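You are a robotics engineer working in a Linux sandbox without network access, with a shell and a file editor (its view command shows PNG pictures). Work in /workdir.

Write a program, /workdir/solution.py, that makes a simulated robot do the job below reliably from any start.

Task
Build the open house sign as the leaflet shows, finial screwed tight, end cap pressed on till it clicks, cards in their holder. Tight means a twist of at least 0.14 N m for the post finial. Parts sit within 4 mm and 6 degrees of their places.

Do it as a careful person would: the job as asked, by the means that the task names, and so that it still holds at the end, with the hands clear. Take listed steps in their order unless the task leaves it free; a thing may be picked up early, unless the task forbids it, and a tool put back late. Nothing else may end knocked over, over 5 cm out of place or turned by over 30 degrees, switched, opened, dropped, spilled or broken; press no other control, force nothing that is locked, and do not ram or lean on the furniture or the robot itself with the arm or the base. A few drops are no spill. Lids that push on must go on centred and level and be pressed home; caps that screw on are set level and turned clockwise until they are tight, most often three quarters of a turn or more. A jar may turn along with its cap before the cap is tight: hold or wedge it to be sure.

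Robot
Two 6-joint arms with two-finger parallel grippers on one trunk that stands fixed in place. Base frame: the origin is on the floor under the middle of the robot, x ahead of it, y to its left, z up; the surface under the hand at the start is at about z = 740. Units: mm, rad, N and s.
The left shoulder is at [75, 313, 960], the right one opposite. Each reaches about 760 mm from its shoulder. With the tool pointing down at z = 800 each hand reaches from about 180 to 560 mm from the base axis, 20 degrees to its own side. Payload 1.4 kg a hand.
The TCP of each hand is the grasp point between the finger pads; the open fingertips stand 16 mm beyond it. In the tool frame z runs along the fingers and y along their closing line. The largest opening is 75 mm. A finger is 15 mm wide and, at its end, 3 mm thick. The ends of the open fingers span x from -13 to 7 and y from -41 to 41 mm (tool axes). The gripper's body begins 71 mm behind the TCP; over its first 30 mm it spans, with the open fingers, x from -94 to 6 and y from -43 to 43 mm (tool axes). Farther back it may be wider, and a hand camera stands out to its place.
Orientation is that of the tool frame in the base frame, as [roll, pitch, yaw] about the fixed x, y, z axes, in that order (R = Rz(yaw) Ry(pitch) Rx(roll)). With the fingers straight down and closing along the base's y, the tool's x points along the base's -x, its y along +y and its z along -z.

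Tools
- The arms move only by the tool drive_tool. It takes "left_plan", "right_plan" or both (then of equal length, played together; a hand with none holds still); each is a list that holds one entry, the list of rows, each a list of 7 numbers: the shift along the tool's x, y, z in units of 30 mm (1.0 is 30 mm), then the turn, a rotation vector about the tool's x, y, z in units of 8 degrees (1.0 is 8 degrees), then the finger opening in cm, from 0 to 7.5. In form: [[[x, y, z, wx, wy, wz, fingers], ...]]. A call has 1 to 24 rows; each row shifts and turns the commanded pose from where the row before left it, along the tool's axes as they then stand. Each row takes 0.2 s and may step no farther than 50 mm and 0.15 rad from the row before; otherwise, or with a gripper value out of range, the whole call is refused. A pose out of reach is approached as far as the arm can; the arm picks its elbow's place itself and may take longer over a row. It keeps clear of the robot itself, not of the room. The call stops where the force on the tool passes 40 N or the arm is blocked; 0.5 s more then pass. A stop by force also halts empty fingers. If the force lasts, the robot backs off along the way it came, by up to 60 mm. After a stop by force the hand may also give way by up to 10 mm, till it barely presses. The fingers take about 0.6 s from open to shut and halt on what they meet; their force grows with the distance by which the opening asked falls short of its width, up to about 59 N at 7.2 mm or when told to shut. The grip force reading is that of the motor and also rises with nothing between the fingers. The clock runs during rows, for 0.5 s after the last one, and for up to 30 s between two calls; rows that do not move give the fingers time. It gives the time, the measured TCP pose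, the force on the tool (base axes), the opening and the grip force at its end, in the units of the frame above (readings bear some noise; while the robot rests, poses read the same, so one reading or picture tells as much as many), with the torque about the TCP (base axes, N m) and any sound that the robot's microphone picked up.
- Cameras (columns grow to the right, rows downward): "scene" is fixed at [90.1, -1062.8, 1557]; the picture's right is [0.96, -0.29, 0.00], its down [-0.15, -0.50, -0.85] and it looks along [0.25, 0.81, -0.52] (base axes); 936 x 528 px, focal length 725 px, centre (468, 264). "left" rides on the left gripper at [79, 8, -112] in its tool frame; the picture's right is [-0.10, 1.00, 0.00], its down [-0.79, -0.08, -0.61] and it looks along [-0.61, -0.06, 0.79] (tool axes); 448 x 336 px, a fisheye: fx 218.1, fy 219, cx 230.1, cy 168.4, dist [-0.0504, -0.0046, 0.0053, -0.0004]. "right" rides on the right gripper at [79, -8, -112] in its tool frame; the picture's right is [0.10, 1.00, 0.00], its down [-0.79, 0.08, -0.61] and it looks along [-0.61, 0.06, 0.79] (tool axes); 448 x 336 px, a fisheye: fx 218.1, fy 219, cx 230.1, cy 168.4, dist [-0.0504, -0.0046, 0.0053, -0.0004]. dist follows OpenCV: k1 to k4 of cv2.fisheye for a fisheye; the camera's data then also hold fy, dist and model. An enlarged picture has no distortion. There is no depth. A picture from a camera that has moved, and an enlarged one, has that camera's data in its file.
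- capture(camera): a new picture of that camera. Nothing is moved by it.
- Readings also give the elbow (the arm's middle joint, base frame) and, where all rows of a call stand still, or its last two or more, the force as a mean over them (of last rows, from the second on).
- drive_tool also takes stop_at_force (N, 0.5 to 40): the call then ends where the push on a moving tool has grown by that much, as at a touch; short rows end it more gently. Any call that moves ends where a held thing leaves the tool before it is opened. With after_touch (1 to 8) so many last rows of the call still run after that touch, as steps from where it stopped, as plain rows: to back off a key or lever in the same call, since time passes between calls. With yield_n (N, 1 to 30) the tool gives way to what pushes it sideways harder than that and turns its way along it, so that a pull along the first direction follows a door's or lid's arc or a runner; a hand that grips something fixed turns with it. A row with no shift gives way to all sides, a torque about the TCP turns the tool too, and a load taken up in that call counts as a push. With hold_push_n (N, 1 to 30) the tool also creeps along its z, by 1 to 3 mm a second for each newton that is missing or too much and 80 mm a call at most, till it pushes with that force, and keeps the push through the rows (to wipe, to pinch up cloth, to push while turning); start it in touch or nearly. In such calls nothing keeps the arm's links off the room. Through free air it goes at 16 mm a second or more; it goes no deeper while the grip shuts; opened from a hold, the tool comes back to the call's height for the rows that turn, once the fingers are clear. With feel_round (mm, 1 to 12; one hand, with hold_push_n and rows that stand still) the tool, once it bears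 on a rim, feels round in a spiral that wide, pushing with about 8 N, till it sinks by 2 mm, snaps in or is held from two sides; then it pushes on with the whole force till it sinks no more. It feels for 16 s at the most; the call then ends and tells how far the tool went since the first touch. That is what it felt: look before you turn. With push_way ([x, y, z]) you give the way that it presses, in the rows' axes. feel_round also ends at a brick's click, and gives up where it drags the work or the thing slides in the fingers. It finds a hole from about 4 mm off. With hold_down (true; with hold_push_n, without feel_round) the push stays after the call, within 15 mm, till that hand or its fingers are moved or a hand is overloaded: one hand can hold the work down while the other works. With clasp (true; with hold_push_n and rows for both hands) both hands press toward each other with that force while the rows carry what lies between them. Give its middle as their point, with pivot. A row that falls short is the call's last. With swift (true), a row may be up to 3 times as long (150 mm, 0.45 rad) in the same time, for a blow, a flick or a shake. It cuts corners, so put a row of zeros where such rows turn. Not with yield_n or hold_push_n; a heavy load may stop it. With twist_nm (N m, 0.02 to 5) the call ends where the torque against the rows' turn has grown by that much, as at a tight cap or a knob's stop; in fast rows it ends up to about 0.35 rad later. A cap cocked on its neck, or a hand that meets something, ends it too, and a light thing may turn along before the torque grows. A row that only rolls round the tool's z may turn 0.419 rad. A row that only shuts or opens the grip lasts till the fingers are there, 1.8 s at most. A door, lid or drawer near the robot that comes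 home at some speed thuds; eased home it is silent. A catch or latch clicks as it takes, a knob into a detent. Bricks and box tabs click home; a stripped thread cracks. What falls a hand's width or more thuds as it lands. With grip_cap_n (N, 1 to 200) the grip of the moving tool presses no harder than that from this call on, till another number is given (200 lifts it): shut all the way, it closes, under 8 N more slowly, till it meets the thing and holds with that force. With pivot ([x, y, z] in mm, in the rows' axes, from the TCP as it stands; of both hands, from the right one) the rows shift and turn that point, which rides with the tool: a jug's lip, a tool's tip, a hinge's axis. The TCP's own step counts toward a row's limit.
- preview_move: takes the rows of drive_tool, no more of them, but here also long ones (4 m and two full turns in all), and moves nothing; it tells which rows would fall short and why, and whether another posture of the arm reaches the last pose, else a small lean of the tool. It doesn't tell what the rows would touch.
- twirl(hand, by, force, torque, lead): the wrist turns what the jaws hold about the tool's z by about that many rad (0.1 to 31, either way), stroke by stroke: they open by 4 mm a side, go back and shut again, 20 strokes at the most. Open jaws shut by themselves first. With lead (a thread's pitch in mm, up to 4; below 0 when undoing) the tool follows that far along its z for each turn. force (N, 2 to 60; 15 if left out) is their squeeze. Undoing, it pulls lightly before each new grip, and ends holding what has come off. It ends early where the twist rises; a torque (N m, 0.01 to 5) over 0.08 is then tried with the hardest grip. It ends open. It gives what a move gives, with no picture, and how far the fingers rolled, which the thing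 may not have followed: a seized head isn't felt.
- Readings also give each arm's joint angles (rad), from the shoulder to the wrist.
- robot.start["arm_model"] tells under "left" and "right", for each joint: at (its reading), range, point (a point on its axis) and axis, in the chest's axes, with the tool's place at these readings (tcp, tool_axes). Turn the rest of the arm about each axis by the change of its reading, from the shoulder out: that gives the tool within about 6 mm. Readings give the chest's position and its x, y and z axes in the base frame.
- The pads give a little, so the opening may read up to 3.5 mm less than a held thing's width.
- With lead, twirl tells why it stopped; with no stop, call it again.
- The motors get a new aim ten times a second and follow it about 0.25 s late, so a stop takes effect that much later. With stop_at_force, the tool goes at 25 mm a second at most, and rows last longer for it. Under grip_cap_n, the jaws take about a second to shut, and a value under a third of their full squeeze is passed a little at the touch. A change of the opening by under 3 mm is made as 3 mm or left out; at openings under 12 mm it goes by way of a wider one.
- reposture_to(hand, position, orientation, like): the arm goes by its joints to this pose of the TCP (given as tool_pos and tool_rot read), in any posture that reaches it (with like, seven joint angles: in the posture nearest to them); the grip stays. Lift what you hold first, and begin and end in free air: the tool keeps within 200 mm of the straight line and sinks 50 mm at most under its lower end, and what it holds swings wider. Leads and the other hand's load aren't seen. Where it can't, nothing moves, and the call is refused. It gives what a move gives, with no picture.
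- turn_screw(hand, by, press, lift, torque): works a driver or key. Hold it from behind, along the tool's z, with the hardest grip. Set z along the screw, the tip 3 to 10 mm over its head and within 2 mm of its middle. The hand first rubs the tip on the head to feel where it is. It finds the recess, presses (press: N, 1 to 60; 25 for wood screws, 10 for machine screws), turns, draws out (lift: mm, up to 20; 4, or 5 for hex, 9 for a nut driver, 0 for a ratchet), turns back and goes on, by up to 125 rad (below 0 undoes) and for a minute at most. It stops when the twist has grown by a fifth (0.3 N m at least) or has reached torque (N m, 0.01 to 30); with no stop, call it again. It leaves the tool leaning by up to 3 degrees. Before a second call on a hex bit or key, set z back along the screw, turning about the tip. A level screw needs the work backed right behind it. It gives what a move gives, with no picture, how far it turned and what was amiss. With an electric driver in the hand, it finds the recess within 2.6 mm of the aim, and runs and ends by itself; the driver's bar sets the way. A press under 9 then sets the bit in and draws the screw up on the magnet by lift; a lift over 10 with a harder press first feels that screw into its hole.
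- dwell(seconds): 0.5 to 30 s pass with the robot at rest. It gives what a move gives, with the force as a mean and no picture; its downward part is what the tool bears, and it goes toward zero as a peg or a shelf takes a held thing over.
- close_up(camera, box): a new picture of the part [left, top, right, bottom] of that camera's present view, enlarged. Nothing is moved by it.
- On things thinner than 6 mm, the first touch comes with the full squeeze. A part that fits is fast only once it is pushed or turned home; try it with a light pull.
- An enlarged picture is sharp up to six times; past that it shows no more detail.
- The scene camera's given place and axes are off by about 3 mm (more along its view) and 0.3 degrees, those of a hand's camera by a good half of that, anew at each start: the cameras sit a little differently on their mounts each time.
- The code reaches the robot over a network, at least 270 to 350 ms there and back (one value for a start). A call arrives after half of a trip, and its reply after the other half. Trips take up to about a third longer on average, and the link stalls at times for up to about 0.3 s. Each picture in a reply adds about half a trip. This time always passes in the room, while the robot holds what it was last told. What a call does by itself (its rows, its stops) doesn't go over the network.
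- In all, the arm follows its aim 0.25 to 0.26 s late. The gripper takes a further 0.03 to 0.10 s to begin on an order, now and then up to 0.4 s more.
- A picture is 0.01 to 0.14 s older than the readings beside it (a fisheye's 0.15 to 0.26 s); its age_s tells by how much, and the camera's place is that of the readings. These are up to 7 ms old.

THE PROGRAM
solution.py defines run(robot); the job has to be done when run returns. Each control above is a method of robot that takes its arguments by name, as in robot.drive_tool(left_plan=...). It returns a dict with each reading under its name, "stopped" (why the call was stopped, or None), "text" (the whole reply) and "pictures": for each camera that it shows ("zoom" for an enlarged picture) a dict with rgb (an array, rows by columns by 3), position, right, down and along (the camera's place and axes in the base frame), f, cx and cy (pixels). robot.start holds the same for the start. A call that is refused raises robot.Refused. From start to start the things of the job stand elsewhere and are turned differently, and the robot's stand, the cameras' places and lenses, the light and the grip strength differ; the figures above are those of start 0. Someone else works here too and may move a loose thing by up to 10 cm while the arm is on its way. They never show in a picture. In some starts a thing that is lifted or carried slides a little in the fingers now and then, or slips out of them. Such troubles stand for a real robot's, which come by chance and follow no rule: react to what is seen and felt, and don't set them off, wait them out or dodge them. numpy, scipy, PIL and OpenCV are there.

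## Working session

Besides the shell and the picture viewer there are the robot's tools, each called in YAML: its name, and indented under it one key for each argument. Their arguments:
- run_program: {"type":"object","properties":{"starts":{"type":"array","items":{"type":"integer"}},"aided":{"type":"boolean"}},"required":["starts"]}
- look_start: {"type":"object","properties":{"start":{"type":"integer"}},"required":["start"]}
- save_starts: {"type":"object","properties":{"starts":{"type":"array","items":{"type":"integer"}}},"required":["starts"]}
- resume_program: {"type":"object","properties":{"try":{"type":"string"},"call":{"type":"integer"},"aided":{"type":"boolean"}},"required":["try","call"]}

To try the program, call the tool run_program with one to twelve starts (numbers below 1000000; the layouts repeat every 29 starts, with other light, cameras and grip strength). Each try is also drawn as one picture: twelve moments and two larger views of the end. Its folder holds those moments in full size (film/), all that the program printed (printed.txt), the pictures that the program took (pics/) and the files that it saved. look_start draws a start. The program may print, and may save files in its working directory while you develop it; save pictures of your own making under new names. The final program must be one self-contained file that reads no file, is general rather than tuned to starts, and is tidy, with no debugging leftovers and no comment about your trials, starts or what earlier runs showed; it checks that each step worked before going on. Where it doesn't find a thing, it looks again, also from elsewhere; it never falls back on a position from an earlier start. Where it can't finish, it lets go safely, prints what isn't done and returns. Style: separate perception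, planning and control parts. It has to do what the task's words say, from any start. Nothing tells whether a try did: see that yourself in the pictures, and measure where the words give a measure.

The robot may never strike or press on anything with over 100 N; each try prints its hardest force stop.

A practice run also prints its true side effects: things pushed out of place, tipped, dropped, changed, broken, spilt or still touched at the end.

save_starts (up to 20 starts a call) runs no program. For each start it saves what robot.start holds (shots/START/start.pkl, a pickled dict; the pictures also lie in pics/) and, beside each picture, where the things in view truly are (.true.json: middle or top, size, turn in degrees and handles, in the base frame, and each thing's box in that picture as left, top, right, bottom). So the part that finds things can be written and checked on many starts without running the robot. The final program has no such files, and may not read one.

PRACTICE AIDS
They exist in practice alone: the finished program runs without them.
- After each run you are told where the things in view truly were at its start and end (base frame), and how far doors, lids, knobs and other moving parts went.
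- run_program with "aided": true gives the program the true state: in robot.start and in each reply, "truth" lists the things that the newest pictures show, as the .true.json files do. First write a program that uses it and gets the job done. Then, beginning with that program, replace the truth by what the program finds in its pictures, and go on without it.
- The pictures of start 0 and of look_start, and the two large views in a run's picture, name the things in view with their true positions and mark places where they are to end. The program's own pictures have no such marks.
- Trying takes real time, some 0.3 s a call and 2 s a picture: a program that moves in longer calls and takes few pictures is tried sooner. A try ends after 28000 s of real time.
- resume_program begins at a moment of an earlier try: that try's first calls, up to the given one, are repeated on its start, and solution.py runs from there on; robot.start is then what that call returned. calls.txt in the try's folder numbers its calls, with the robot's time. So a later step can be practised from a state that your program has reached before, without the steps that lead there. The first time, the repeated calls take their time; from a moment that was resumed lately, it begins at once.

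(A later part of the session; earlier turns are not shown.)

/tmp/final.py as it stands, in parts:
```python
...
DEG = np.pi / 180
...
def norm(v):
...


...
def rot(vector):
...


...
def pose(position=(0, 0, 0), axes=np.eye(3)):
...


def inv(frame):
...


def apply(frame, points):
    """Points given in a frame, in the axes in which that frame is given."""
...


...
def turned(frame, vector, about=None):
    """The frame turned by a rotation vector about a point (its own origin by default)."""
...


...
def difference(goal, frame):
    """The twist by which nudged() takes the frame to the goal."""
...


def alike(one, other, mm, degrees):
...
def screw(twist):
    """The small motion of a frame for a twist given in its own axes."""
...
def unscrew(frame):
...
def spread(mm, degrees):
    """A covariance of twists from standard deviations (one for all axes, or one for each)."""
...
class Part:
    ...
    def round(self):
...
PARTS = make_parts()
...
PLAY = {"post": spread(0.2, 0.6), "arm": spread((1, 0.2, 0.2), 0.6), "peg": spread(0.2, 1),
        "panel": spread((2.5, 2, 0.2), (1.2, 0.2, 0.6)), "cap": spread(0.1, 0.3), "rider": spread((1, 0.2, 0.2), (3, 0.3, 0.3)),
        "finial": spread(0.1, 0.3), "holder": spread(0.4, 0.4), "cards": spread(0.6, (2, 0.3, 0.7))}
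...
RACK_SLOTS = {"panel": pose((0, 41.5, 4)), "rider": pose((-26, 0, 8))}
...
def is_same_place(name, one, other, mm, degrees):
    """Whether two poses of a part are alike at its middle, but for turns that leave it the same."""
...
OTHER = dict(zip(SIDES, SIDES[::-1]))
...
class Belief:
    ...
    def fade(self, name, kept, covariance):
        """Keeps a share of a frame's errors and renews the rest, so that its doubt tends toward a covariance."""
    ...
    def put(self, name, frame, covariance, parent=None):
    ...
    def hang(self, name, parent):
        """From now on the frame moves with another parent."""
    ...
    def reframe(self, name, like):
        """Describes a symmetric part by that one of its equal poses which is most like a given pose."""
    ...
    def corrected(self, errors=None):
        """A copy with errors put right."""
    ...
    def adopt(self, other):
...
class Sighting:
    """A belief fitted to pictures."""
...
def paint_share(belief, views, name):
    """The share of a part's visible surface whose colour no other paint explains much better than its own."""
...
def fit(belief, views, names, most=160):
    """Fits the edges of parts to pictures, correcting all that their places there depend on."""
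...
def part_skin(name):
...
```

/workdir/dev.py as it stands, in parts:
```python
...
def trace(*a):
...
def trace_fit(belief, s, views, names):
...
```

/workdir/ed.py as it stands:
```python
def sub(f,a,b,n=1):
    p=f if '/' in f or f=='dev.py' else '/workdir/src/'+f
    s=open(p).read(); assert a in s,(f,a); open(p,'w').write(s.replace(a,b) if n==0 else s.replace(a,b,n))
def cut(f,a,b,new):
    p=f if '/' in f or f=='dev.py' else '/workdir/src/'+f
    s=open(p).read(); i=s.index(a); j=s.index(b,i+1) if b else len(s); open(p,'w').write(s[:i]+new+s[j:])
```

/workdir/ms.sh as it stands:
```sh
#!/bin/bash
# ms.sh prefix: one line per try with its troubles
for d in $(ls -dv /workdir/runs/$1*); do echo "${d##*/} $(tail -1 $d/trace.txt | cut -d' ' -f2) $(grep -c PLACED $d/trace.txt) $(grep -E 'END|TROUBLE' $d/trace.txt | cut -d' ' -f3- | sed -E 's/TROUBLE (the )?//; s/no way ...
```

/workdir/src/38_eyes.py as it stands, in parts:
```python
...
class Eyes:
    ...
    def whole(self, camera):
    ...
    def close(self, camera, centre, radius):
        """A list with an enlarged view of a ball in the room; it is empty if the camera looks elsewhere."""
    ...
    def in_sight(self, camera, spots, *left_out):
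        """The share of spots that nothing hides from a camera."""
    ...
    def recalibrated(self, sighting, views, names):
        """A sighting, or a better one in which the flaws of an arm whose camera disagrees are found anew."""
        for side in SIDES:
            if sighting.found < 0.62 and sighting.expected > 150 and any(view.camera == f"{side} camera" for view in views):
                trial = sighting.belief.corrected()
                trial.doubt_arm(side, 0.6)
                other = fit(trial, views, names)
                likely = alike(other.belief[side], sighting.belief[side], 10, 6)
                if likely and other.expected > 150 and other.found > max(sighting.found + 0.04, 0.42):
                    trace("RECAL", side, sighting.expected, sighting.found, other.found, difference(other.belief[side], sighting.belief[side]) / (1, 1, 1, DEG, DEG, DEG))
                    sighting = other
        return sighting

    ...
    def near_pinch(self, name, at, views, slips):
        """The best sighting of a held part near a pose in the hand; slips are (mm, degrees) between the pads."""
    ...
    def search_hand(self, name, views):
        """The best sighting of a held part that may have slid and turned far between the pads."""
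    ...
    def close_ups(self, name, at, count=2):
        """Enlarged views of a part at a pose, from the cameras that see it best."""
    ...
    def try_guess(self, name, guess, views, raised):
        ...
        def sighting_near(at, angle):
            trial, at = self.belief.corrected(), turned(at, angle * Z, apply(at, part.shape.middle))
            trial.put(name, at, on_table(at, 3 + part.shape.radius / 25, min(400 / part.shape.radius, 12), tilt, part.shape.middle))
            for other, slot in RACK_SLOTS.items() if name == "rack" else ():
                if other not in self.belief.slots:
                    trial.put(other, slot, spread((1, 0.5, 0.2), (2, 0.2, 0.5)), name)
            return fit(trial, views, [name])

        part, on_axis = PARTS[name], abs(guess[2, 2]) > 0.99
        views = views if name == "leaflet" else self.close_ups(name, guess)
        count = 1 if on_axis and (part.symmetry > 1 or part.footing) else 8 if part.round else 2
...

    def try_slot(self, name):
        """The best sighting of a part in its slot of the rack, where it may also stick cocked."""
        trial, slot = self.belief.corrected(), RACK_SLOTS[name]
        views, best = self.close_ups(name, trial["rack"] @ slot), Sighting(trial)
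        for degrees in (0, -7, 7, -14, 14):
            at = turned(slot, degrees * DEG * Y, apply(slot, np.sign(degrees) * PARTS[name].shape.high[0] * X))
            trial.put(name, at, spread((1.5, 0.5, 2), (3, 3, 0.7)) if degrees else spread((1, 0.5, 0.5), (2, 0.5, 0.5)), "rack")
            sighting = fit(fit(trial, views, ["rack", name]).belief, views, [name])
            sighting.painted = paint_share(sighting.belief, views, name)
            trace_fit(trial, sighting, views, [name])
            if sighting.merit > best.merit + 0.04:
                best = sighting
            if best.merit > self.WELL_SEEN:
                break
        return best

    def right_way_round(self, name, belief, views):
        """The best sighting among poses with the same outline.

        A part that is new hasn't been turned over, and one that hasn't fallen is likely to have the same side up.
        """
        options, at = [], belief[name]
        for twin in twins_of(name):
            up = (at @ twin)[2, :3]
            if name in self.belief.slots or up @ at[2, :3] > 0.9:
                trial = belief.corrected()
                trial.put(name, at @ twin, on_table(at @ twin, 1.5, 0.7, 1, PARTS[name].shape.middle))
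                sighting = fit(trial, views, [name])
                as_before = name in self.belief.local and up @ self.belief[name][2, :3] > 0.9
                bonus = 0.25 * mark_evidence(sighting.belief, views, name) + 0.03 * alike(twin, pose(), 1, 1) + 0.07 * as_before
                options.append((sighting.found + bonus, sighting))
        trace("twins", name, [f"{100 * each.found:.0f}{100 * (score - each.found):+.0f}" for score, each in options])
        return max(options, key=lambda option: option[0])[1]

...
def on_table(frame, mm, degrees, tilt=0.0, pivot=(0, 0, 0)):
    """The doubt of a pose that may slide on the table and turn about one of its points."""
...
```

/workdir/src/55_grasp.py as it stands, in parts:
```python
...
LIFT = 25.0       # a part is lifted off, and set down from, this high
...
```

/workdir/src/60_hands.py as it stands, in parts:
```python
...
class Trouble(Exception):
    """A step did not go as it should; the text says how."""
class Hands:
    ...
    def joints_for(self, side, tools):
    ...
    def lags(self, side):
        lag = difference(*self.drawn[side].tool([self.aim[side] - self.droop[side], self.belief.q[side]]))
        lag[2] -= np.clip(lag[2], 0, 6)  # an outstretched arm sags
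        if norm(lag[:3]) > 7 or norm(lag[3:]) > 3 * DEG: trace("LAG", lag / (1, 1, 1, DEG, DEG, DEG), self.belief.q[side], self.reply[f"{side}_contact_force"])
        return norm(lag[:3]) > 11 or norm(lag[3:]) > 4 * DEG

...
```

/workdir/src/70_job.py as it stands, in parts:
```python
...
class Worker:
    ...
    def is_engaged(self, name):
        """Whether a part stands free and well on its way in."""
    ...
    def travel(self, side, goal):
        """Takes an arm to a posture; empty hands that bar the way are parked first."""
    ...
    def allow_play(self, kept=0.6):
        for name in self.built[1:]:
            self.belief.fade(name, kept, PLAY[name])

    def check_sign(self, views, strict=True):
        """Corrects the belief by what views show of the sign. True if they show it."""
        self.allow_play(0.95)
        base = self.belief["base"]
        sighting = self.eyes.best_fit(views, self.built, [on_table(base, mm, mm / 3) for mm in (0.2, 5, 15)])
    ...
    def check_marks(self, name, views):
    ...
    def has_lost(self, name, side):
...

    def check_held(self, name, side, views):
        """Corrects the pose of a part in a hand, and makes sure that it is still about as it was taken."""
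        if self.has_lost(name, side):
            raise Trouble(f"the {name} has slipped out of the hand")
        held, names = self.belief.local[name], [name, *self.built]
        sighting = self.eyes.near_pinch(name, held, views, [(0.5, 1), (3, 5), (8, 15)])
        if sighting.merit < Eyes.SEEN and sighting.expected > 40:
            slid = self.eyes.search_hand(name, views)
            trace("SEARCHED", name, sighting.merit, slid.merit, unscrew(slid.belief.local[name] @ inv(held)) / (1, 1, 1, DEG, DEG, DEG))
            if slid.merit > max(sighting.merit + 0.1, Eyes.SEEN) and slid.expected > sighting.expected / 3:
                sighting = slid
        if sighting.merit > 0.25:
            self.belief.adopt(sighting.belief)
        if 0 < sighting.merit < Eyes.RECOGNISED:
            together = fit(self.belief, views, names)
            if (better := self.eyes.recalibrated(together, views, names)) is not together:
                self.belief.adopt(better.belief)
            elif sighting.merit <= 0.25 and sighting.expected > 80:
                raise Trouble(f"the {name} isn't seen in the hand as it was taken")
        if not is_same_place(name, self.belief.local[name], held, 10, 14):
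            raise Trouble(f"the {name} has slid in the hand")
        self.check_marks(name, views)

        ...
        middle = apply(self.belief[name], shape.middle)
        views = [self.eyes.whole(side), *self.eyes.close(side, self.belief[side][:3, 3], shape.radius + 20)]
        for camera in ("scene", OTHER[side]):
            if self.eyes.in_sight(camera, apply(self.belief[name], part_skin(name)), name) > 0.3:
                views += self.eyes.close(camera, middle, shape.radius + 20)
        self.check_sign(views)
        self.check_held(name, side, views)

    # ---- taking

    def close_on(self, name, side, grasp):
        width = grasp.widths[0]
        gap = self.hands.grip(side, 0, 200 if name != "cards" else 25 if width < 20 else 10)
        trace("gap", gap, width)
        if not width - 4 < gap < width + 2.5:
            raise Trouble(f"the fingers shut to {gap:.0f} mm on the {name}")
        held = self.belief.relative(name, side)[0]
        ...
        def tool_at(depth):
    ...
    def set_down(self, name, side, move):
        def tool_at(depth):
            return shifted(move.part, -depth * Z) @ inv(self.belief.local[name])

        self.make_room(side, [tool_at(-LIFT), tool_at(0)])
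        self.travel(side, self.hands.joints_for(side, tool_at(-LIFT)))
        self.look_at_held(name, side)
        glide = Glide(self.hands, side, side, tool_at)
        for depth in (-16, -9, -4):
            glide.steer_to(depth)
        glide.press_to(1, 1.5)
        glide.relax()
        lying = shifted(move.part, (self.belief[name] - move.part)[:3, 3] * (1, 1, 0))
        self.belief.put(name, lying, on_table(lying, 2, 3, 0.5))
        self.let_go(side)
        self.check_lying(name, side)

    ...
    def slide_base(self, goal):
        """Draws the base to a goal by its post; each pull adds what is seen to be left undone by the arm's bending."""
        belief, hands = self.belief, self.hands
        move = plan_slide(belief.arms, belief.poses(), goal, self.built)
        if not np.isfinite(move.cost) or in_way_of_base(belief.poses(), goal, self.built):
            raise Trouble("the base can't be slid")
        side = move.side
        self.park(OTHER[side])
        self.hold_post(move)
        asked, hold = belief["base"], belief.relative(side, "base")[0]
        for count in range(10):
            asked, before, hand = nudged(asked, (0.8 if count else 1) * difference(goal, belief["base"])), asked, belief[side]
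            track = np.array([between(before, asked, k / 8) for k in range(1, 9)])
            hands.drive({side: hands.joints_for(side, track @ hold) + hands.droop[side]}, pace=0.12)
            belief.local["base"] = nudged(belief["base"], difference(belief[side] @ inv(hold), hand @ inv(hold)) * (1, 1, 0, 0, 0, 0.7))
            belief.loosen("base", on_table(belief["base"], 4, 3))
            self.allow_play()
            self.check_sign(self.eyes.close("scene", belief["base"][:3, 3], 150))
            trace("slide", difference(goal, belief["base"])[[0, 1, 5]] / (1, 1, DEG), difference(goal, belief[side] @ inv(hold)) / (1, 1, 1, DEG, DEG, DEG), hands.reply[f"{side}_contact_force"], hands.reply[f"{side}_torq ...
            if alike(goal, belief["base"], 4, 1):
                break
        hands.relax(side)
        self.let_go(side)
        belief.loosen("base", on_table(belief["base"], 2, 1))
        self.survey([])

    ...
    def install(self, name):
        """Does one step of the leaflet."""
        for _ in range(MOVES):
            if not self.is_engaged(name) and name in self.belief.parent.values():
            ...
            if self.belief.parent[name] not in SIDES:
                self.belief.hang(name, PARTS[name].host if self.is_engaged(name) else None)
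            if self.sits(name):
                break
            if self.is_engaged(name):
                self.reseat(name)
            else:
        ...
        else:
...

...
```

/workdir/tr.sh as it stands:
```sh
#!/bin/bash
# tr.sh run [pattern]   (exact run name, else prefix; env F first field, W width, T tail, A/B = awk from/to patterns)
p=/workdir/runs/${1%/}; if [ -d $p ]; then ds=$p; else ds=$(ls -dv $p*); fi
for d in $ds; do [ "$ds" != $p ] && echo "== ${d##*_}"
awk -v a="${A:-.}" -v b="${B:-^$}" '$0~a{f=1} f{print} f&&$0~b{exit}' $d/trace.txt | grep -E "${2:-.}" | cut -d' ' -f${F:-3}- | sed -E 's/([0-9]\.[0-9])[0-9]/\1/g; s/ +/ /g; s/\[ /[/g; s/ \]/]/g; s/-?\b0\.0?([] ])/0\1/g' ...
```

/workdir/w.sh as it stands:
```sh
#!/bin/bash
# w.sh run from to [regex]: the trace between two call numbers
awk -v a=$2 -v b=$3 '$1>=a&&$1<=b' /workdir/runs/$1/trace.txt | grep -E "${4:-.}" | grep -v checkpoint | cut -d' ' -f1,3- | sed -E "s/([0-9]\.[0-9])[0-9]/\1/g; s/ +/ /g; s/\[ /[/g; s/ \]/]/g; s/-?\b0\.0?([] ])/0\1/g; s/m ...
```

```bash
cd /workdir && cp -r src old/src_048 && grep -E "SEARCHED" runs/04[78]_*/trace.txt | cut -c1-170 | head -30; grep -B6 -E "SEARCHED cards" runs/048_start27/trace.txt | cut -c1-130 | tail -14; cat src/20_kin.py | sed -n 1,110p
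```

```text
runs/048_start27/trace.txt:1109 2923s SEARCHED cards 0.34 0.51 [  1.44   1.69  -9.95  -1.   -89.45  -2.07]
runs/048_start59/trace.txt:314 858s SEARCHED peg 0.29 0.31 [-0.44  0.4   0.89  0.49 -1.06  0.01]
runs/048_start61/trace.txt:366 937s SEARCHED peg 0.26 0.26 [-0.24 -0.41  0.46 -0.13 -3.39  0.02]
runs/048_start64/trace.txt:252 856s SEARCHED peg 0.35 0.36 [-0.06 -0.05 -0.05  0.14  1.43 -0.1 ]
runs/048_start64/trace.txt:257 878s SEARCHED peg 0.3 0.3 [-0.08 -0.06 -0.07 -0.07  2.45  0.07]
runs/048_start66/trace.txt:199 683s SEARCHED peg 0.35 0.35 [ 0.01  0.11  0.28  0.18  0.17 -0.42]
runs/048_start67/trace.txt:886 2143s SEARCHED rider 0.25 0.25 [-7.54  0.74  8.17  0.07 -0.66  0.23]
1104 2907s fit#332 cards n167 f49 w18 moved 0.1mm 0.2deg
1104 2908s seen 22.58 [-0.29  0.94 -0.01] [ 0.4  -0.38  0.22]
1105 2914s press 25.0 2.5 0 -> 25.74 [ 0.42 -0.04  0.01] [ 0.38 -0.18  0.29] [-5.3, 2.7, 2.9]
1109 2920s fit#333 base++++++++ n905 f57 w45 moved 1.9mm 0.3deg
1109 2921s fit#334 cards n161 f49 w14 moved 0.1mm 0.3deg
1109 2923s fit#335 cards n102 f58 w30 moved 88.1mm 89.5deg
1109 2923s SEARCHED cards 0.34 0.51 [  1.44   1.69  -9.95  -1.   -89.45  -2.07]
# ======================================================================================
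# Models: the robot
# ======================================================================================

SIDES = ("left", "right")
OTHER = dict(zip(SIDES, SIDES[::-1]))
WIDEST = 75.0
FINGERTIP = 16.0
CAMERA_SPOT = (79, 0, -112)


def boxes(*ends):
    shape = Shape()
    for low, high in ends:
        shape.solid(corners(low, high), ANY)
    return shape


def make_finger(side):
    """A finger of the shut gripper, in the tool's frame."""
    def cut(z, x_low, x_high, y_low, y_high):
        return [(x, side * y, z) for x in (x_low, x_high) for y in (y_low, y_high)]

    cuts = [cut(FINGERTIP, -5, 6, 0, 3), cut(-8, -28, 6.5, 0, 6.5), cut(-44, -70, 7, 0, 20), cut(-55, -96, 7, 0, 25),
            cut(-74, -96, 8, 0, 26)]
    finger = Shape()
    for near, far in zip(cuts, cuts[1:]):
        finger.solid(np.array(near + far, float), BLACK)
    return finger


FINGERS = {side: make_finger(side) for side in (-1, 1)}
PALM = boxes(((-94, -48, -92), (11, 48, -68)), ((-74, -30, -200), (-14, 30, -90)))
CAMERA_BOOM = boxes(((-14, -12, -135), (80, 12, -118)), ((76, -21, -138), (104, 21, -106)))
LIMBS = {
    1: boxes(((-42, -45, -60), (42, 45, 305))),
    2: boxes(((-40, -45, -40), (60, 45, 90)), ((40, -35, 28), (278, 35, 92))),
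    3: boxes(((-32, -42, -32), (45, 42, 70)), ((36, -42, -25), (112, 42, 100))),
}
STAND = (boxes(((-140, -490, 0), (170, 490, 860)), ((-140, -490, 860), (130, 490, 900)),
               ((-110, -55, 900), (60, 55, 1500)), ((-110, -90, 1500), (220, 90, 1900))), pose())


def axis_turns(axis, angles):
    i, j = (axis + 1) % 3, (axis + 2) % 3
    out = np.zeros(np.shape(angles) + (3, 3))
    out[..., axis, axis] = 1
    out[..., i, i] = out[..., j, j] = np.cos(angles)
    out[..., j, i] = np.sin(angles)
    out[..., i, j] = -out[..., j, i]
    return out


def hand_bodies(tool, gap, boom=True):
    fingers = [(finger, tool @ pose(side * gap / 2 * Y)) for side, finger in FINGERS.items()]
    return fingers + [(PALM, tool)] + [(CAMERA_BOOM, tool)] * boom


class Kinematics:
    """One arm. Its six angles are zero with the upper arm upright and the tool pointing ahead.

    flaws says how the arm differs from its drawing: the offsets of the six joints, the twist of
    its foot, and how far joints 2 to 5 sag for each N m. With no flaws it is the arm as read.
    """

    AXES = (2, 1, 1, 1, 2, 0)
    LINKS = np.array([[0, 0, 0], [20, 0, 0], [0, 0, 264], [245, 0, 60], [74, 0, 0], [0, 0, 0]], float)
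    TOOL = pose((166.3, 0, -44), rot(Y * np.pi / 2))
    WEIGHTS = ((1, 14.4, (0, 0, 132)), (2, 9.6, (122, 0, 54)), (3, 4.6, (58, 0, 54)), (4, 3.9, (0, 0, 0)),
               (5, 5.4, (75, 0, 0)))
    STIFFNESS = np.array([400, 400, 400, 17, 17, 17]) * 1000  # N mm for each rad
    READ_ZERO = np.array([0, 0, np.pi / 2, 0, np.pi / 2, 0])
    READ_INDEX = [0, 1, 3, 4, 5, 6]
    LEAST_FOLD = 0.2

    def __init__(self, side, start):
        model = start["arm_model"][side]
        mirror = -1 if side == "left" else 1
        self.origin = np.array(start["chest position"]) + np.array(model["point"][0]) * (1, 1, 0)
        self.signs = np.array([mirror, 1, 1, 1, -mirror, mirror])
        ends = self.angles(np.transpose(model["range"]))
        self.low, self.high = ends.min(0), ends.max(0)
        self.straight = -np.arctan2(self.LINKS[3, 0], self.LINKS[3, 2])
        self.low[2] = self.straight + self.LEAST_FOLD
        self.flaws = np.zeros(16)
        self.shunned = []  # postures in which the present step has gone wrong

    def angles(self, readings):
        return (np.array(readings)[..., self.READ_INDEX] - self.READ_ZERO) * self.signs

    def foot(self):
        return pose(self.origin) @ screw(self.flaws[6:12])

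    def chain(self, angles):
        frame, out = self.foot(), []
        for j, axis in enumerate(self.AXES):
            frame = frame @ pose(self.LINKS[j], axis_turns(axis, angles[..., j]))
            out.append(frame)
        return out + [frame @ self.TOOL]

    def loads(self, q):
        """The torques (N m) that the arm's weight puts on its joints."""
        frames, torques = self.chain(q), np.zeros(q.shape)
        for link, weight, at in self.WEIGHTS:
            centre = (frames[link] @ pose(at))[..., :3, 3]
            for j in range(1, min(link, 4) + 1):
                lever, axis = centre - frames[j][..., :3, 3], frames[j][..., :3, self.AXES[j]]
                torques[..., j] += weight / 1000 * (lever[..., 0] * axis[..., 1] - lever[..., 1] * axis[..., 0])
        return torques
```

```bash
cd /workdir && cat > /tmp/e.py <<'EOF'
from ed import *
sub('src/38_eyes.py','''            for other, slot in RACK_SLOTS.items() if name == "rack" else ():
                if other not in self.belief.slots:
                    trial.put(other, slot, spread((1, 0.5, 0.2), (2, 0.2, 0.5)), name)
            return fit(trial, views, [name])

        part, on_axis = PARTS[name], abs(guess[2, 2]) > 0.99
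''','''            for other in contents:
                trial.put(other, RACK_SLOTS[other], spread((1, 0.5, 0.2), (2, 0.2, 0.5)), name)
            return fit(trial, views, [name, *contents])

        part, on_axis = PARTS[name], abs(guess[2, 2]) > 0.99
        contents = [other for other in RACK_SLOTS if name == "rack" and other not in self.belief.slots]
''')
cut('src/38_eyes.py','    def try_slot(self, name):','    def right_way_round(','''    def try_slot(self, name):
        """The best sighting of a part in its slot of the rack. It may stick cocked, or the rack be the other way round."""
        slot, best, views = RACK_SLOTS[name], Sighting(self.belief), {}
        for turn, degrees in ((0, 0), (0, -7), (0, 7), (0, -14), (0, 14), (np.pi, 0)):
            trial, rack = self.belief.corrected(), self.belief["rack"] @ pose(axes=rot(turn * Z))
            if turn:
                trial.put("rack", rack, on_table(rack, 2, 1))
            if turn not in views:
                views[turn] = self.close_ups(name, rack @ slot)
            at = turned(slot, degrees * DEG * Y, apply(slot, np.sign(degrees) * PARTS[name].shape.high[0] * X))
            trial.put(name, at, spread((1.5, 0.5, 2), (3, 3, 0.7)) if degrees else spread((1, 0.5, 0.5), (2, 0.5, 0.5)), "rack")
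            sighting = fit(fit(trial, views[turn], ["rack", name]).belief, views[turn], [name])
            sighting.painted = paint_share(sighting.belief, views[turn], name)
            trace_fit(trial, sighting, views[turn], [name])
            if sighting.merit > best.merit + 0.04:
                best = sighting
            if best.merit > self.WELL_SEEN:
                break
        return best

''')
sub('src/38_eyes.py','''                likely = alike(other.belief[side], sighting.belief[side], 10, 6)
                if likely and other.expected > 150 and other.found > max(sighting.found + 0.04, 0.42):
''','''                gain = 0.04 if alike(other.belief[side], sighting.belief[side], 10, 6) else 0.15
                likely = alike(other.belief[side], sighting.belief[side], 22, 7)
                if likely and other.expected > 150 and other.found > max(sighting.found + gain, 0.38 + gain):
''')
cut('src/70_job.py','    def check_held(self, name, side, views):','    # ---- taking','''    def check_held(self, name, side, views, may_slide=False):
        """Corrects the pose of a part in a hand, and makes sure that it is still about as it was taken."""
        if self.has_lost(name, side):
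            raise Trouble(f"the {name} has slipped out of the hand")
        held, names = self.belief.local[name], [name, *self.built]
        sighting = self.eyes.near_pinch(name, held, views, [(0.5, 1), (3, 5), (8, 15)])
        if sighting.merit < Eyes.SEEN and sighting.found < Eyes.RECOGNISED and sighting.expected > 40:
            slid = self.eyes.search_hand(name, views)
            trace("SEARCHED", name, sighting.merit, slid.merit, unscrew(slid.belief.local[name] @ inv(held)) / (1, 1, 1, DEG, DEG, DEG))
            if slid.merit > max(sighting.merit + 0.1, Eyes.SEEN) and slid.found * slid.expected > sighting.found * sighting.expected:
                sighting = slid
        if seen := sighting.merit > (0.25 if is_same_place(name, sighting.belief.local[name], held, 6, 10) else 0.3):
            self.belief.adopt(sighting.belief)
        if 0 < sighting.merit < Eyes.RECOGNISED:
            together = fit(self.belief, views, names)
            if (better := self.eyes.recalibrated(together, views, names)) is not together:
                self.belief.adopt(better.belief)
            elif not seen and sighting.expected > 80:
                raise Trouble(f"the {name} isn't seen in the hand as it was taken")
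        if not may_slide and not is_same_place(name, self.belief.local[name], held, 15, 20):
            raise Trouble(f"the {name} has slid in the hand")
        self.check_marks(name, views)

    def look_at_held(self, name, side, may_slide=True):
        shape = PARTS[name].shape
        middle = apply(self.belief[name], shape.middle)
        views = [self.eyes.whole(side), *self.eyes.close(side, self.belief[side][:3, 3], shape.radius + 20)]
        for camera in ("scene", OTHER[side]):
            if self.eyes.in_sight(camera, apply(self.belief[name], part_skin(name)), name) > 0.3:
                views += self.eyes.close(camera, middle, shape.radius + 20)
        self.check_sign(views)
        self.check_held(name, side, views, may_slide)

''')
sub('src/70_job.py','''        self.travel(side, self.hands.joints_for(side, tool_at(-LIFT)))
        self.look_at_held(name, side)
''','''        self.travel(side, self.hands.joints_for(side, tool_at(-LIFT)))
        self.look_at_held(name, side, may_slide=False)
''')
sub('src/60_hands.py','''        lag = difference(*self.drawn[side].tool([self.aim[side] - self.droop[side], self.belief.q[side]]))
        lag[2] -= np.clip(lag[2], 0, 6)  # an outstretched arm sags
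''','''        """Whether a hand trails its aim farther than it does in free air, where an outstretched arm sags and trails most."""
        wanted, tool = self.drawn[side].tool([self.aim[side] - self.droop[side], self.belief.q[side]])
        lag, stretch = difference(wanted, tool), norm((tool[:3, 3] - self.drawn[side].origin)[:2])
        lag[2] -= np.clip(lag[2], 0, 6)
''')
sub('src/60_hands.py','return norm(lag[:3]) > 11 or','return norm(lag[:3]) > np.interp(stretch, (480, 600), (11, 19)) or')
sub('src/70_job.py','''            self.belief.fade(name, kept, PLAY[name])

''','''            self.belief.fade(name, kept, PLAY[name])
        if "arm" in self.built:  # the post has been seen to be home, and can only rock in its socket
            seat, rock = PARTS["post"].seat, np.array([1, 1, 1.5, 2 * DEG, 2 * DEG, 2 * DEG])
            self.belief.local["post"] = seat @ screw(np.clip(unscrew(inv(seat) @ self.belief.local["post"]), -rock, rock))

''')
sub('src/70_job.py','if alike(goal, belief["base"], 4, 1):','if alike(goal, belief["base"], 4 + count / 2, 1 + count / 4):')
sub('src/70_job.py','''                self.belief.hang(name, PARTS[name].host if self.is_engaged(name) else None)
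''','''                self.belief.hang(name, PARTS[name].host if self.is_engaged(name) else None)
            if self.is_engaged(name) and name not in self.belief.parent.values():
                self.belief.reframe(name, self.belief[PARTS[name].host] @ PARTS[name].seat)
''')
EOF
PYTHONPATH=/workdir python3 /tmp/e.py; grep -h -B3 "met something" runs/048_start{63,67,27}/trace.txt | grep -E "LAG|met" | cut -c1-190 | sed 's/  */ /g'; grep -h -A1 "met something" runs/048_start{63,67,27}/trace.txt | grep WHERE | cut -c1-140
```

```text
1000 2647s LAG [-5.01 0.93 -9.1 0.29 1.15 0.42] [-0.09 0.97 -0.35 0.28 -0.03 0.07] [-6.7, 0.9, 1.5]
1001 2648s LAG [-6.99 1.39 -9.44 0.47 1.32 0.54] [-0.09 0.98 -0.36 0.28 -0.03 0.06] [0.4, 0.6, 1.7]
1002 2649s TROUBLE the left hand met something
1024 2684s LAG [-4.76 -0.84 -6.03 -0.03 1.01 0.03] [-0.09 0.99 -0.48 0.55 -0.02 0.07] [-6.9, -0.6, 0.3]
1025 2684s LAG [-9.08 -2.33 -7.8 -0.01 1.58 -0.17] [-0.08 1. -0.49 0.56 -0.02 0.07] [-6.8, 0.7, 0.8]
1026 2685s TROUBLE the left hand met something
1048 2716s LAG [-5.4 -1.97 -9.65 -0.31 1.4 -0.06] [-0.08 1.07 -0.64 0.64 -0.02 0.07] [-8.6, 0.9, 0.2]
1049 2717s TROUBLE the left hand met something
1075 2756s LAG [-2.87 4.19 -9.03 -0.01 1.56 0.71] [-0.09 1.19 -0.72 0.43 -0.03 0.07] [-8.1, -0.3, 1.3]
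1076 2757s LAG [ -1.96 3.95 -10.12 -0.05 1.48 0.67] [-0.09 1.23 -0.79 0.45 -0.02 0.07] [-7.8, 0.7, 0.9]
1077 2757s TROUBLE the left hand met something
57 523s LAG [-7.15 0.54 -9.61 0.59 2.27 0.17] [-0.38 1.34 -0.94 0.58 -0.36 1.8 ] [-1.3, 1.6, 4.1]
58 524s TROUBLE the left hand met something
183 826s LAG [-10.73 -0.76 -3.05 -0.44 2.84 0.13] [ 0.05 1.11 -1.21 1.5 0.46 1.55] [-4.7, -0.3, -1.6]
185 828s LAG [-11.24 -2.37 -3.19 -0.46 3.07 -0.04] [ 0.05 1.11 -1.22 1.5 0.46 1.55] [-4.3, -0.3, -1.0]
186 828s TROUBLE the right hand met something
956 2594s LAG [ 8.07 9.82 4.19 1.9 -1.08 -0.02] [ 1.1 1.2 -0.76 0.62 -0.01 0.01] [-0.1, -0.7, 2.0]
957 2596s TROUBLE the right hand met something
1002 2649s WHERE install make_move take come_up home_in steer_to check_free
1026 2685s WHERE install make_move take come_up home_in steer_to check_free
1049 2717s WHERE install make_move take come_up home_in steer_to check_free
1077 2757s WHERE install make_move take come_up steer_to check_free
58 524s WHERE stage make_move take come_up home_in steer_to check_free
186 828s WHERE install make_move place seat let_go reach go check_free
957 2596s WHERE install make_move set_down steer_to check_free
```

```bash
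cd /workdir && W=400 ./ms.sh 048; for r in 7:cards 64:peg 66:holder; do k=${r%:*}; n=$(grep -m1 "go home" runs/048_start$k/trace.txt | cut -d' ' -f1); echo "== $r $n"; H=32 ./w.sh 048_start$k $((n-45)) $((n+40)) 'press|seen|ENTER|TROUBLE|MOVE|PLACED|SIGN|released'; done
```

```text
048_start4 2999s 10 rider isn't seen on the sign|END undone [] true po+1.0 ar+0.0 pa+0.8 ri-0.5z929|
048_start7 2647s 11 cards doesn't go home|END undone [] true po+1.0 ar+0.0 pa-0.2 ri+1.5z929|
048_start16 3639s 12 4 NOWAY holder|5 finial has slid in the hand|base isn't back in its place|END undone [] true po+0.9 ar+0.7 pa+1.9 ri+0.6z929|
048_start27 3222s 12 2 right hand met something|2 cards has slid in the hand|END undone [] true po+1.6 ar-0.1 pa-1.6 ri+1.2z929|
048_start58 3514s 3 2 post doesn't go home|panel isn't where it should lie|6 panel isn't found|END undone ['panel', 'cap', 'rider', 'finial', 'holder', 'cards'] true po+1.1 ar-0.8|
048_start59 2759s 12 arm isn't where it should lie|END undone [] true po+1.0 ar+1.0 pa-1.2 ri-0.5z929|
048_start60 2909s 11 END undone [] true po+0.6 ar-0.1 pa+0.6 ri+2.4z929|
048_start61 2574s 9 2 arm is another way round than it seemed|END undone [] true po+0.0 ar+1.0 pa+1.8 ri+2.5z929|
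048_start63 2908s 11 DROP|4 left hand met something|END undone [] true po+0.8 ar+1.1 pa-1.2 ri+1.5z929|
048_start64 2843s 10 peg doesn't go home|END undone [] true po+1.0 ar+1.0 pa+0.8 ri+1.5z929|
048_start66 2564s 10 holder doesn't go home|END undone [] true po+1.0 ar+2.0 pa-0.2 ri+1.5z929|
048_start67 3456s 10 left hand met something|post is out of its seat, with other parts on it|2 peg isn't where it should lie|2 rider has slid in the hand|DROP|END undone [] true po+0.0 ar+1.3 pa+1.1 ri+1.7z929|
== 7:cards 1084
1044 seen 13.0 [0.2 1.0 0] [0.6 0.3 0]
1044 ENTERED cards 0
1045 press 25.0 2.5 0 -> 23.8 [-1.5 -0.8 0] [-0.5 1. 0.1] [-3.1 0.4 5.4]
1049 seen 22.3 [-0.6 0.4 0] [-1. 0.7 0.3]
1050 press 25.0 2.5 0 -> 23.9 [0.2 0 0] [-0.5 0.3 0.2] [-2.2 1.1 6.1]
1054 seen 22.2 [0.9 0.4 0] [-1.2 0 0.2]
1055 press 25.0 3.5 1 -> 23.4 [1.8 -0.9 0] [-0.8 0 0] [1.3 0.6 4.6]
1059 seen 22.4 [1.5 0 0] [-1.1 -0.2 0]
1060 press 25.0 4.5 1.5 -> 24.1 [0.7 -1.0 0] [-0.8 0.2 0] [3.4 1.9 6.3]
1064 seen 22.3 [1.5 0.1 0] [-1.2 0.1 0.1]
1065 press 25.0 5 2 -> 24.4 [0.9 -0.1 0] [-0.8 0.2 0.1] [-2.3 -0.3 5.3]
1069 seen 22.2 [1.5 0 0] [-1.2 0.2 0.1]
1070 press 25.0 6 1.5 -> 24.4 [0.7 0 0] [-0.8 0.1 0.1] [0.0 0.7 7.3]
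1074 seen 22.2 [1.7 0.3 0] [-1.3 0.1 0.2]
1075 press 25.0 6 2.5 -> 24.2 [1.2 -0.4 0] [-0.5 0 0] [-3.7 0.2 7.2]
1079 seen 22.2 [1.8 0.1 0] [-1.0 0 0.1]
1080 press 25.0 7.5 2 -> 25.0 [0.5 -0.8 0] [-0.7 0.1 -0.1] [-2.1 1.4 8.2]
1084 seen 22.2 [1.8 0.3 0] [-1.2 0 0.1]
1084 released at -0.9 0.7 0.6
1084 TROUBLE the cards doesnt go home
1093 SIGN {cards: 0.2/0.8} true po+1.0 ar+0 pa-0.2 ri+1.5z929
1099 SIGN {arm: 0.2/2.1 panel: 0.6/0.4 rider: -0.0/1.6} true po+1.0 ar+0 pa-0.2 ri+1.5z929
== 64:peg 272
229 seen -8.5 [-0.7 -1. 0] [-0.1 0.1 0]
232 press 3.0 1 0 -> 2.5 [1.3 1.7 0] [0.3 -0.3 0.2] [-6.0 -1.5 -2.2]
233 press 5.5 2.5 1.0 -> 8.0 [0.4 0.5 0] [0 0 0.2] [-4.6 -2.1 -1.8]
237 seen 6.7 [-0.2 0.5 0] [0 0 -0.5]
237 ENTERED peg 0
238 press 17 2.5 0 -> 12.9 [1.0 4.6 0.1] [0.8 -0.4 0.3] [1.6 -0.3 10.3]
242 seen 9.5 [0 0.9 0] [1.7 -0.9 0.1]
243 press 17 3.5 1 -> 13.9 [1.3 1.2 0] [0.5 -0.6 0] [-5.8 -2.2 7.1]
247 seen 11.3 [0.2 0.6 0] [-0.4 -0.4 0]
248 press 17 4.5 1.5 -> 14.0 [0.8 1. 0] [0.1 -0.4 0.2] [-5.7 -3.5 7.3]
252 seen 11.3 [0 0.7 0] [-0.5 -0.4 0.3]
253 press 17 5 2 -> 14.0 [0 2.5 0] [0.3 -0.6 0.5] [-5.5 -2.2 6.7]
257 seen 11.6 [0 0.6 0] [-1.1 -0.3 0.5]
258 press 17 6 1.5 -> 15.3 [0 1.5 0] [0.4 -0.3 0.6] [-6.0 -2.1 10.7]
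262 seen 11.6 [0.3 2.2 0] [0.8 -0.7 0.6]
263 press 17 6 2.5 -> 14.6 [0.2 2.4 0] [0.3 -0.4 0.6] [-6.0 -2.1 7.8]
267 seen 11.9 [-0.1 0.3 0] [-1.8 0 1.2]
268 press 17 7.5 2 -> 15.4 [1.3 1.3 0] [0.3 -0.5 0.9] [-7.1 -2.3 12.1]
272 seen 11.5 [0.4 2.4 0] [0.9 -0.7 1.]
272 released at 10.8 1.2 0.8
272 TROUBLE the peg doesnt go home
280 SIGN {peg: 0.3/1.1} true po+1.0 ar+3.0
286 SIGN {arm: 3.5/2.2} true po+1.0 ar+3.0
== 66:holder 951
908 seen -9.0 [0.3 0.4 0] [0 0.2 0.2]
912 press 6 2.5 1.0 -> 4.5 [-1.1 -0.5 0] [-0.6 0.5 -0.1] [-4.5 4.1 6.6]
916 seen 3.0 [0.3 -0.2 0] [-0.8 0.4 0.2]
916 ENTERED holder 0
917 press 6.0 2.5 0 -> 4.3 [0 -0.6 0] [-0.7 0.2 0] [-3.8 3.5 8.7]
921 seen 3.0 [0.3 -0.3 0] [-0.8 0.3 0.1]
922 press 6.0 3.5 1 -> 4.9 [-0.7 0 0] [-0.1 0.5 0] [-0.4 1.5 8.3]
926 seen 3.4 [0.3 0.1 0] [-0.2 0.6 0.2]
927 press 6.0 4.5 1.5 -> 5.7 [-0.5 0.4 0] [-0.1 0.1 0] [-1.5 3.0 10.8]
931 seen 3.5 [0.3 0 0] [-0.3 0.3 0.2]
932 press 6.0 5 2 -> 5.5 [-0.4 0.5 0] [-0.1 0.4 0.1] [-3.6 3.1 9.3]
936 seen 3.4 [0.1 0 0] [-0.2 0.5 0.2]
937 press 6.0 6 1.5 -> 6.0 [-1.3 0.2 0] [-0.2 0.4 0] [-5.3 3.8 10.9]
941 seen 3.3 [0.1 0 0] [-0.5 0.4 0.1]
942 press 6.0 6 2.5 -> 6.0 [-1.0 0.5 0] [-0.2 0.1 -0.1] [-3.8 3.9 10.2]
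946 seen 3.4 [0.3 0 0] [-0.4 0.2 0.1]
947 press 6.0 7.5 2 -> 5.8 [-0.6 0.4 0] [-0.2 0.1 -0.1] [-4.0 5.5 12.2]
951 seen 3.4 [0.2 0 0] [-0.4 0.3 0.1]
951 released at -0.8 0.7 0.3
951 TROUBLE the holder doesnt go home
959 SIGN {holder: 0.2/0.2} true po+1.0 ar+1.0 pa+0.8 ri+2.5z929
964 SIGN {arm: 1.4/2.6 panel: 1.0/1.1 rider: -0.6/1.1} true po+1.0 ar+1.0 pa+0.8 ri+2.5z929
977 MOVE cards take left 10.7 
```

```bash
cd /workdir && echo == 16; F=1 W=135 H=60 ./tr.sh 048_start16 'MOVE|TROUBLE|slide|BASE|held'| grep -v WHERE; echo == 61; n=$(grep -m1 "another way" runs/048_start61/trace.txt | cut -d' ' -f1); H=40 ./w.sh 048_start61 0 $((n+70)) 'twins arm|FIND arm|TROUBLE|MOVE|PLACED| arm n'
```

```text
== 16
58 467s BASE [-42. 0 -6.]
58 507s MOVE holder shove None inf 2.0 staging
58 507s TROUBLE no way is found to bring the holder to its place
82 576s MOVE holder shove None inf 2.0 staging
82 576s TROUBLE no way is found to bring the holder to its place
104 604s MOVE post take left 6.3 
120 629s held [0.1 -0.1 -0.2 0 0.4 -0.2]
120 629s MOVE post place left 1.7 
155 722s MOVE arm take right 5.0 
170 740s held [-0.1 0 -0.7 -0.1 0.1 0]
170 740s MOVE arm place right 2.1 
210 859s MOVE arm reseat left 0.4 0.2 3.8 1.2
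235 907s MOVE holder shove None inf 2.0 staging
235 907s TROUBLE no way is found to bring the holder to its place
256 942s MOVE holder shove None inf 2.0 staging
256 942s TROUBLE no way is found to bring the holder to its place
290 985s slide [-23.8 -8.0 -7.7] [-15. -4.8 -5.2 1.0 1.9 -3.3] [10.7, -3.2, -4.6] [0.0, 0.1, 0.8] 27.7 off 2mm 0deg
292 992s slide [-10.6 -4.7 -4.0] [-0.6 -2.0 -5.6 1.0 2.0 0.8] [10.4, -2.1, -3.0] [0.0, 0.2, 0.8] 27.7 off 2mm 0deg
294 998s slide [-5.8 -3.2 -2.4] [4.4 -0.7 -5.7 1.0 2.0 2.5] [7.0, 0.2, -4.1] [-0.1, 0.2, 1.0] 27.7 off 3mm 0deg
296 1003s slide [-2.9 -1.7 -1.2] [7.3 0.4 -5.2 1.0 2. 3.8] [9.4, -0.4, -2.9] [-0.1, 0.3, 0.9] 27.7 off 2mm 0deg
298 1009s slide [0 -0.4 -0.2] [10.6 1.3 -5.1 0.9 1.7 4.8] [9.6, 2.0, -3.7] [-0.1, 0.2, 0.9] 27.7 off 3mm 0deg
322 1042s MOVE peg take left 4.7 
338 1060s held [-0.2 -0.1 -0.5 0.3 0.4 0.3]
338 1060s MOVE peg place left 2.1 
378 1130s MOVE panel take left 11.6 
391 1148s held [0 0 -0.2 0.2 -0.2 -0.1]
391 1149s MOVE panel hand over left 10.9 
410 1189s MOVE panel place right 2.7 
514 1377s MOVE panel reseat right 2.8 7.1 0.1 0.6
543 1420s MOVE cap take right 5.6 
557 1438s held [-1.0 0.3 -0.4 0 1.0 0]
557 1438s MOVE cap place right 1.4 
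623 1571s MOVE arm reseat right 1.8 3.5 2.3 1.7
648 1614s MOVE panel reseat right 2.6 7.3 1.8 1.7
682 1669s MOVE rider take left 13.1 
696 1689s held [-0.1 0.3 0 0.1 0.6 0.2]
696 1691s MOVE rider hand over left 9.5 
716 1727s MOVE rider place right 1.0 
754 1800s MOVE finial take right 13.0 
767 1819s held [0.8 0.2 0 0 -0.7 -0.9]
767 1822s MOVE finial set down right 11.6 
780 1853s MOVE finial take left 4.3 
795 1874s TROUBLE the finial has slid in the hand
814 1919s MOVE finial place left 4.1 
821 1937s TROUBLE the finial has slid in the hand
878 2032s MOVE finial take left 4.1 
891 2047s TROUBLE the finial has slid in the hand
920 2106s MOVE finial place left 6.7 
926 2124s TROUBLE the finial has slid in the hand
995 2239s MOVE finial take left 4.2 
1009 2255s TROUBLE the finial has slid in the hand
1030 2299s MOVE finial set down left 14.6 
1042 2321s MOVE finial take left 2.5 
1058 2339s held [2.4 0 0 -0.5 0.1 0.4]
1058 2339s MOVE finial place left 0.6 
== 61
24 twins arm [69-9 82+23]
24 #10 arm n177 f81 w48 p98
24 FIND arm 0 0.6 off 6mm 0deg
41 #24 arm n199 f71 w42 0.0mm 0.1deg
46 #36 arm n319 f74 w36 0.1mm 0.2deg
46 MOVE post take left 5.9 
61 MOVE post place left 0 
98 PLACED post -0.4 0.5 0.7
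98 MOVE arm take right 2.2 
101 #57 arm n215 f82 w50 0.7mm 0.3deg
106 #59 arm n214 f79 w50 0.8mm 0.3deg
113 #61 arm n274 f71 w45 1.1mm 0.6deg
113 MOVE arm place right 0.2 
119 #63 arm n337 f64 w35 0.3mm 0.4deg
127 #65 arm n393 f65 w46 0.2mm 0.2deg
135 #67 arm n310 f68 w50 0.7mm 1.7deg
141 #69 arm n263 f70 w49 0.3mm 0.1deg
141 twins arm [60+0 51+0 57+27 71+10]
141 TROUBLE the arm is another way round than it seemed
148 #73 arm n134 f63 w25 1.7mm 0.8deg
162 MOVE arm hand over right 10.7 
168 #84 arm n253 f57 w30 5.7mm 0.7deg
174 #85 arm n240 f58 w20 1.1mm 0.2deg
182 #87 arm n291 f62 w24 2.3mm 1.5deg
182 twins arm [56+0 57+0 70+24 63+3]
182 TROUBLE the arm is another way round than it seemed
188 #89 arm n273 f77 w51 0.7mm 0.3deg
197 #91 arm n232 f42 w8 2.5mm 0.9deg
```

```bash
cd /workdir && python3 sheet.py v/a.png 1 0.8 runs/048_start61/f069.jpg; F=1 W=135 H=60 A='^1058' ./tr.sh 048_start16 'MOVE|TROUBLE|slide|BASE|held'| grep -v WHERE
```

```text
1058 2339s held [2.4 0 0 -0.5 0.1 0.4]
1058 2339s MOVE finial place left 0.6 
1304 3049s MOVE arm reseat right 3.3 2.7 2.8 1.8
1334 3128s MOVE holder sidestep None 22.6 2.0 
1347 3167s slide [-18.2 1.4 -4.9] [-10.2 -2.9 -1.3 0.2 0.3 -2.0] [12.7, 0.6, -1.8] [-0.1, -0.0, 0.8] 27.7 off 2mm 0deg
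1349 3177s slide [-3.5 2.1 -1.6] [4.9 -2.9 -0.9 0.4 0.1 1.8] [9.4, -4.7, -0.8] [0.0, -0.1, 1.0] 27.7 off 1mm 0deg
1351 3184s slide [-0.2 2.1 -0.6] [8.1 -2.6 -1.0 0.4 0 3.] [8.7, -6.1, 0.1] [0.0, -0.1, 1.1] 27.7 off 1mm 0deg
1366 3213s MOVE holder take right 53.8 
1382 3234s held [-3.0 -0.1 2.2 -0.1 20.6 0]
1382 3238s MOVE holder set down right 26.0 
1395 3268s MOVE holder take left 20.0 
1411 3293s held [0.2 0 8.7 -2.7 -1.4 -1.6]
1411 3293s MOVE holder place left 8.0 
1457 3380s slide [3.5 1.3 0.4] [3.5 1.3 -0.9 0 0 0.9] [-15.1, -0.5, 4.7] [0.0, 0.3, -0.7] 27.7 off 12mm 3deg
1470 3403s TROUBLE the base isn't back in its place
1496 3435s slide [13.0 -1.1 4.1] [4.8 -0.9 0.5 -0.9 0 0.9] [-12.6, 11.6, 5.7] [-0.4, 0.2, -1.2] 27.7 off 2mm 1deg
1498 3444s slide [5.9 4.3 2.2] [-4.3 3.1 0.2 -0.6 0 -1.2] [-15.1, 9.7, 7.5] [-0.2, 0.3, -1.1] 27.7 off 3mm 0deg
1500 3450s slide [4.8 4.9 1.6] [-5.9 4.5 -0.9 -0.4 -0.2 -1.8] [-13.6, 7.0, 7.2] [-0.1, 0.2, -1.1] 27.7 off 3mm 0deg
1502 3457s slide [3.4 5.7 1.1] [-8.6 4.1 -0.3 -0.4 0 -2.5] [-16.6, 5.2, 7.9] [-0.1, 0.4, -1.0] 27.7 off 3mm 0deg
1504 3463s slide [2.9 5.9 1.0] [-9.9 3.5 -1.1 -0.1 0 -2.7] [-13.9, 0.7, 5.6] [0.0, 0.3, -0.8] 27.7 off 3mm 0deg
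1506 3469s slide [2.7 6.0 0.9] [-9.8 3.3 -0.7 0 0 -2.7] [-12.5, -3.8, 6.2] [0.2, 0.3, -0.6] 27.7 off 3mm 1deg
1508 3476s slide [2.0 6.2 0.6] [-11.2 2.7 -1.3 0.4 0 -2.6] [-12.8, -5.8, 6.4] [0.2, 0.3, -0.5] 27.7 off 3mm 0deg
1510 3483s slide [2.0 6.2 0.5] [-10.6 2.9 -2.2 1.0 0.1 -2.2] [-9.9, -9.2, 2.7] [0.3, 0.1, -0.3] 27.7 off 3mm 0deg
1512 3489s slide [1.1 5.9 0.5] [-12.3 2.5 -4.0 1.4 0.2 -2.] [-10.2, -11.3, 2.2] [0.4, 0.0, -0.1] 27.7 off 3mm 0deg
1514 3497s slide [-1.0 2.5 0.4] [-13.3 -0.2 -3.9 1.7 0.1 -1.8] [-5.9, -13.2, -1.3] [0.5, -0.2, -0.1] 27.4 off 3mm 0deg
1533 3527s MOVE cards take left 6.6 
1550 3548s held [-1.1 0.2 -0.1 -0.4 -0.2 0]
1550 3548s MOVE cards place left 3.9 
```

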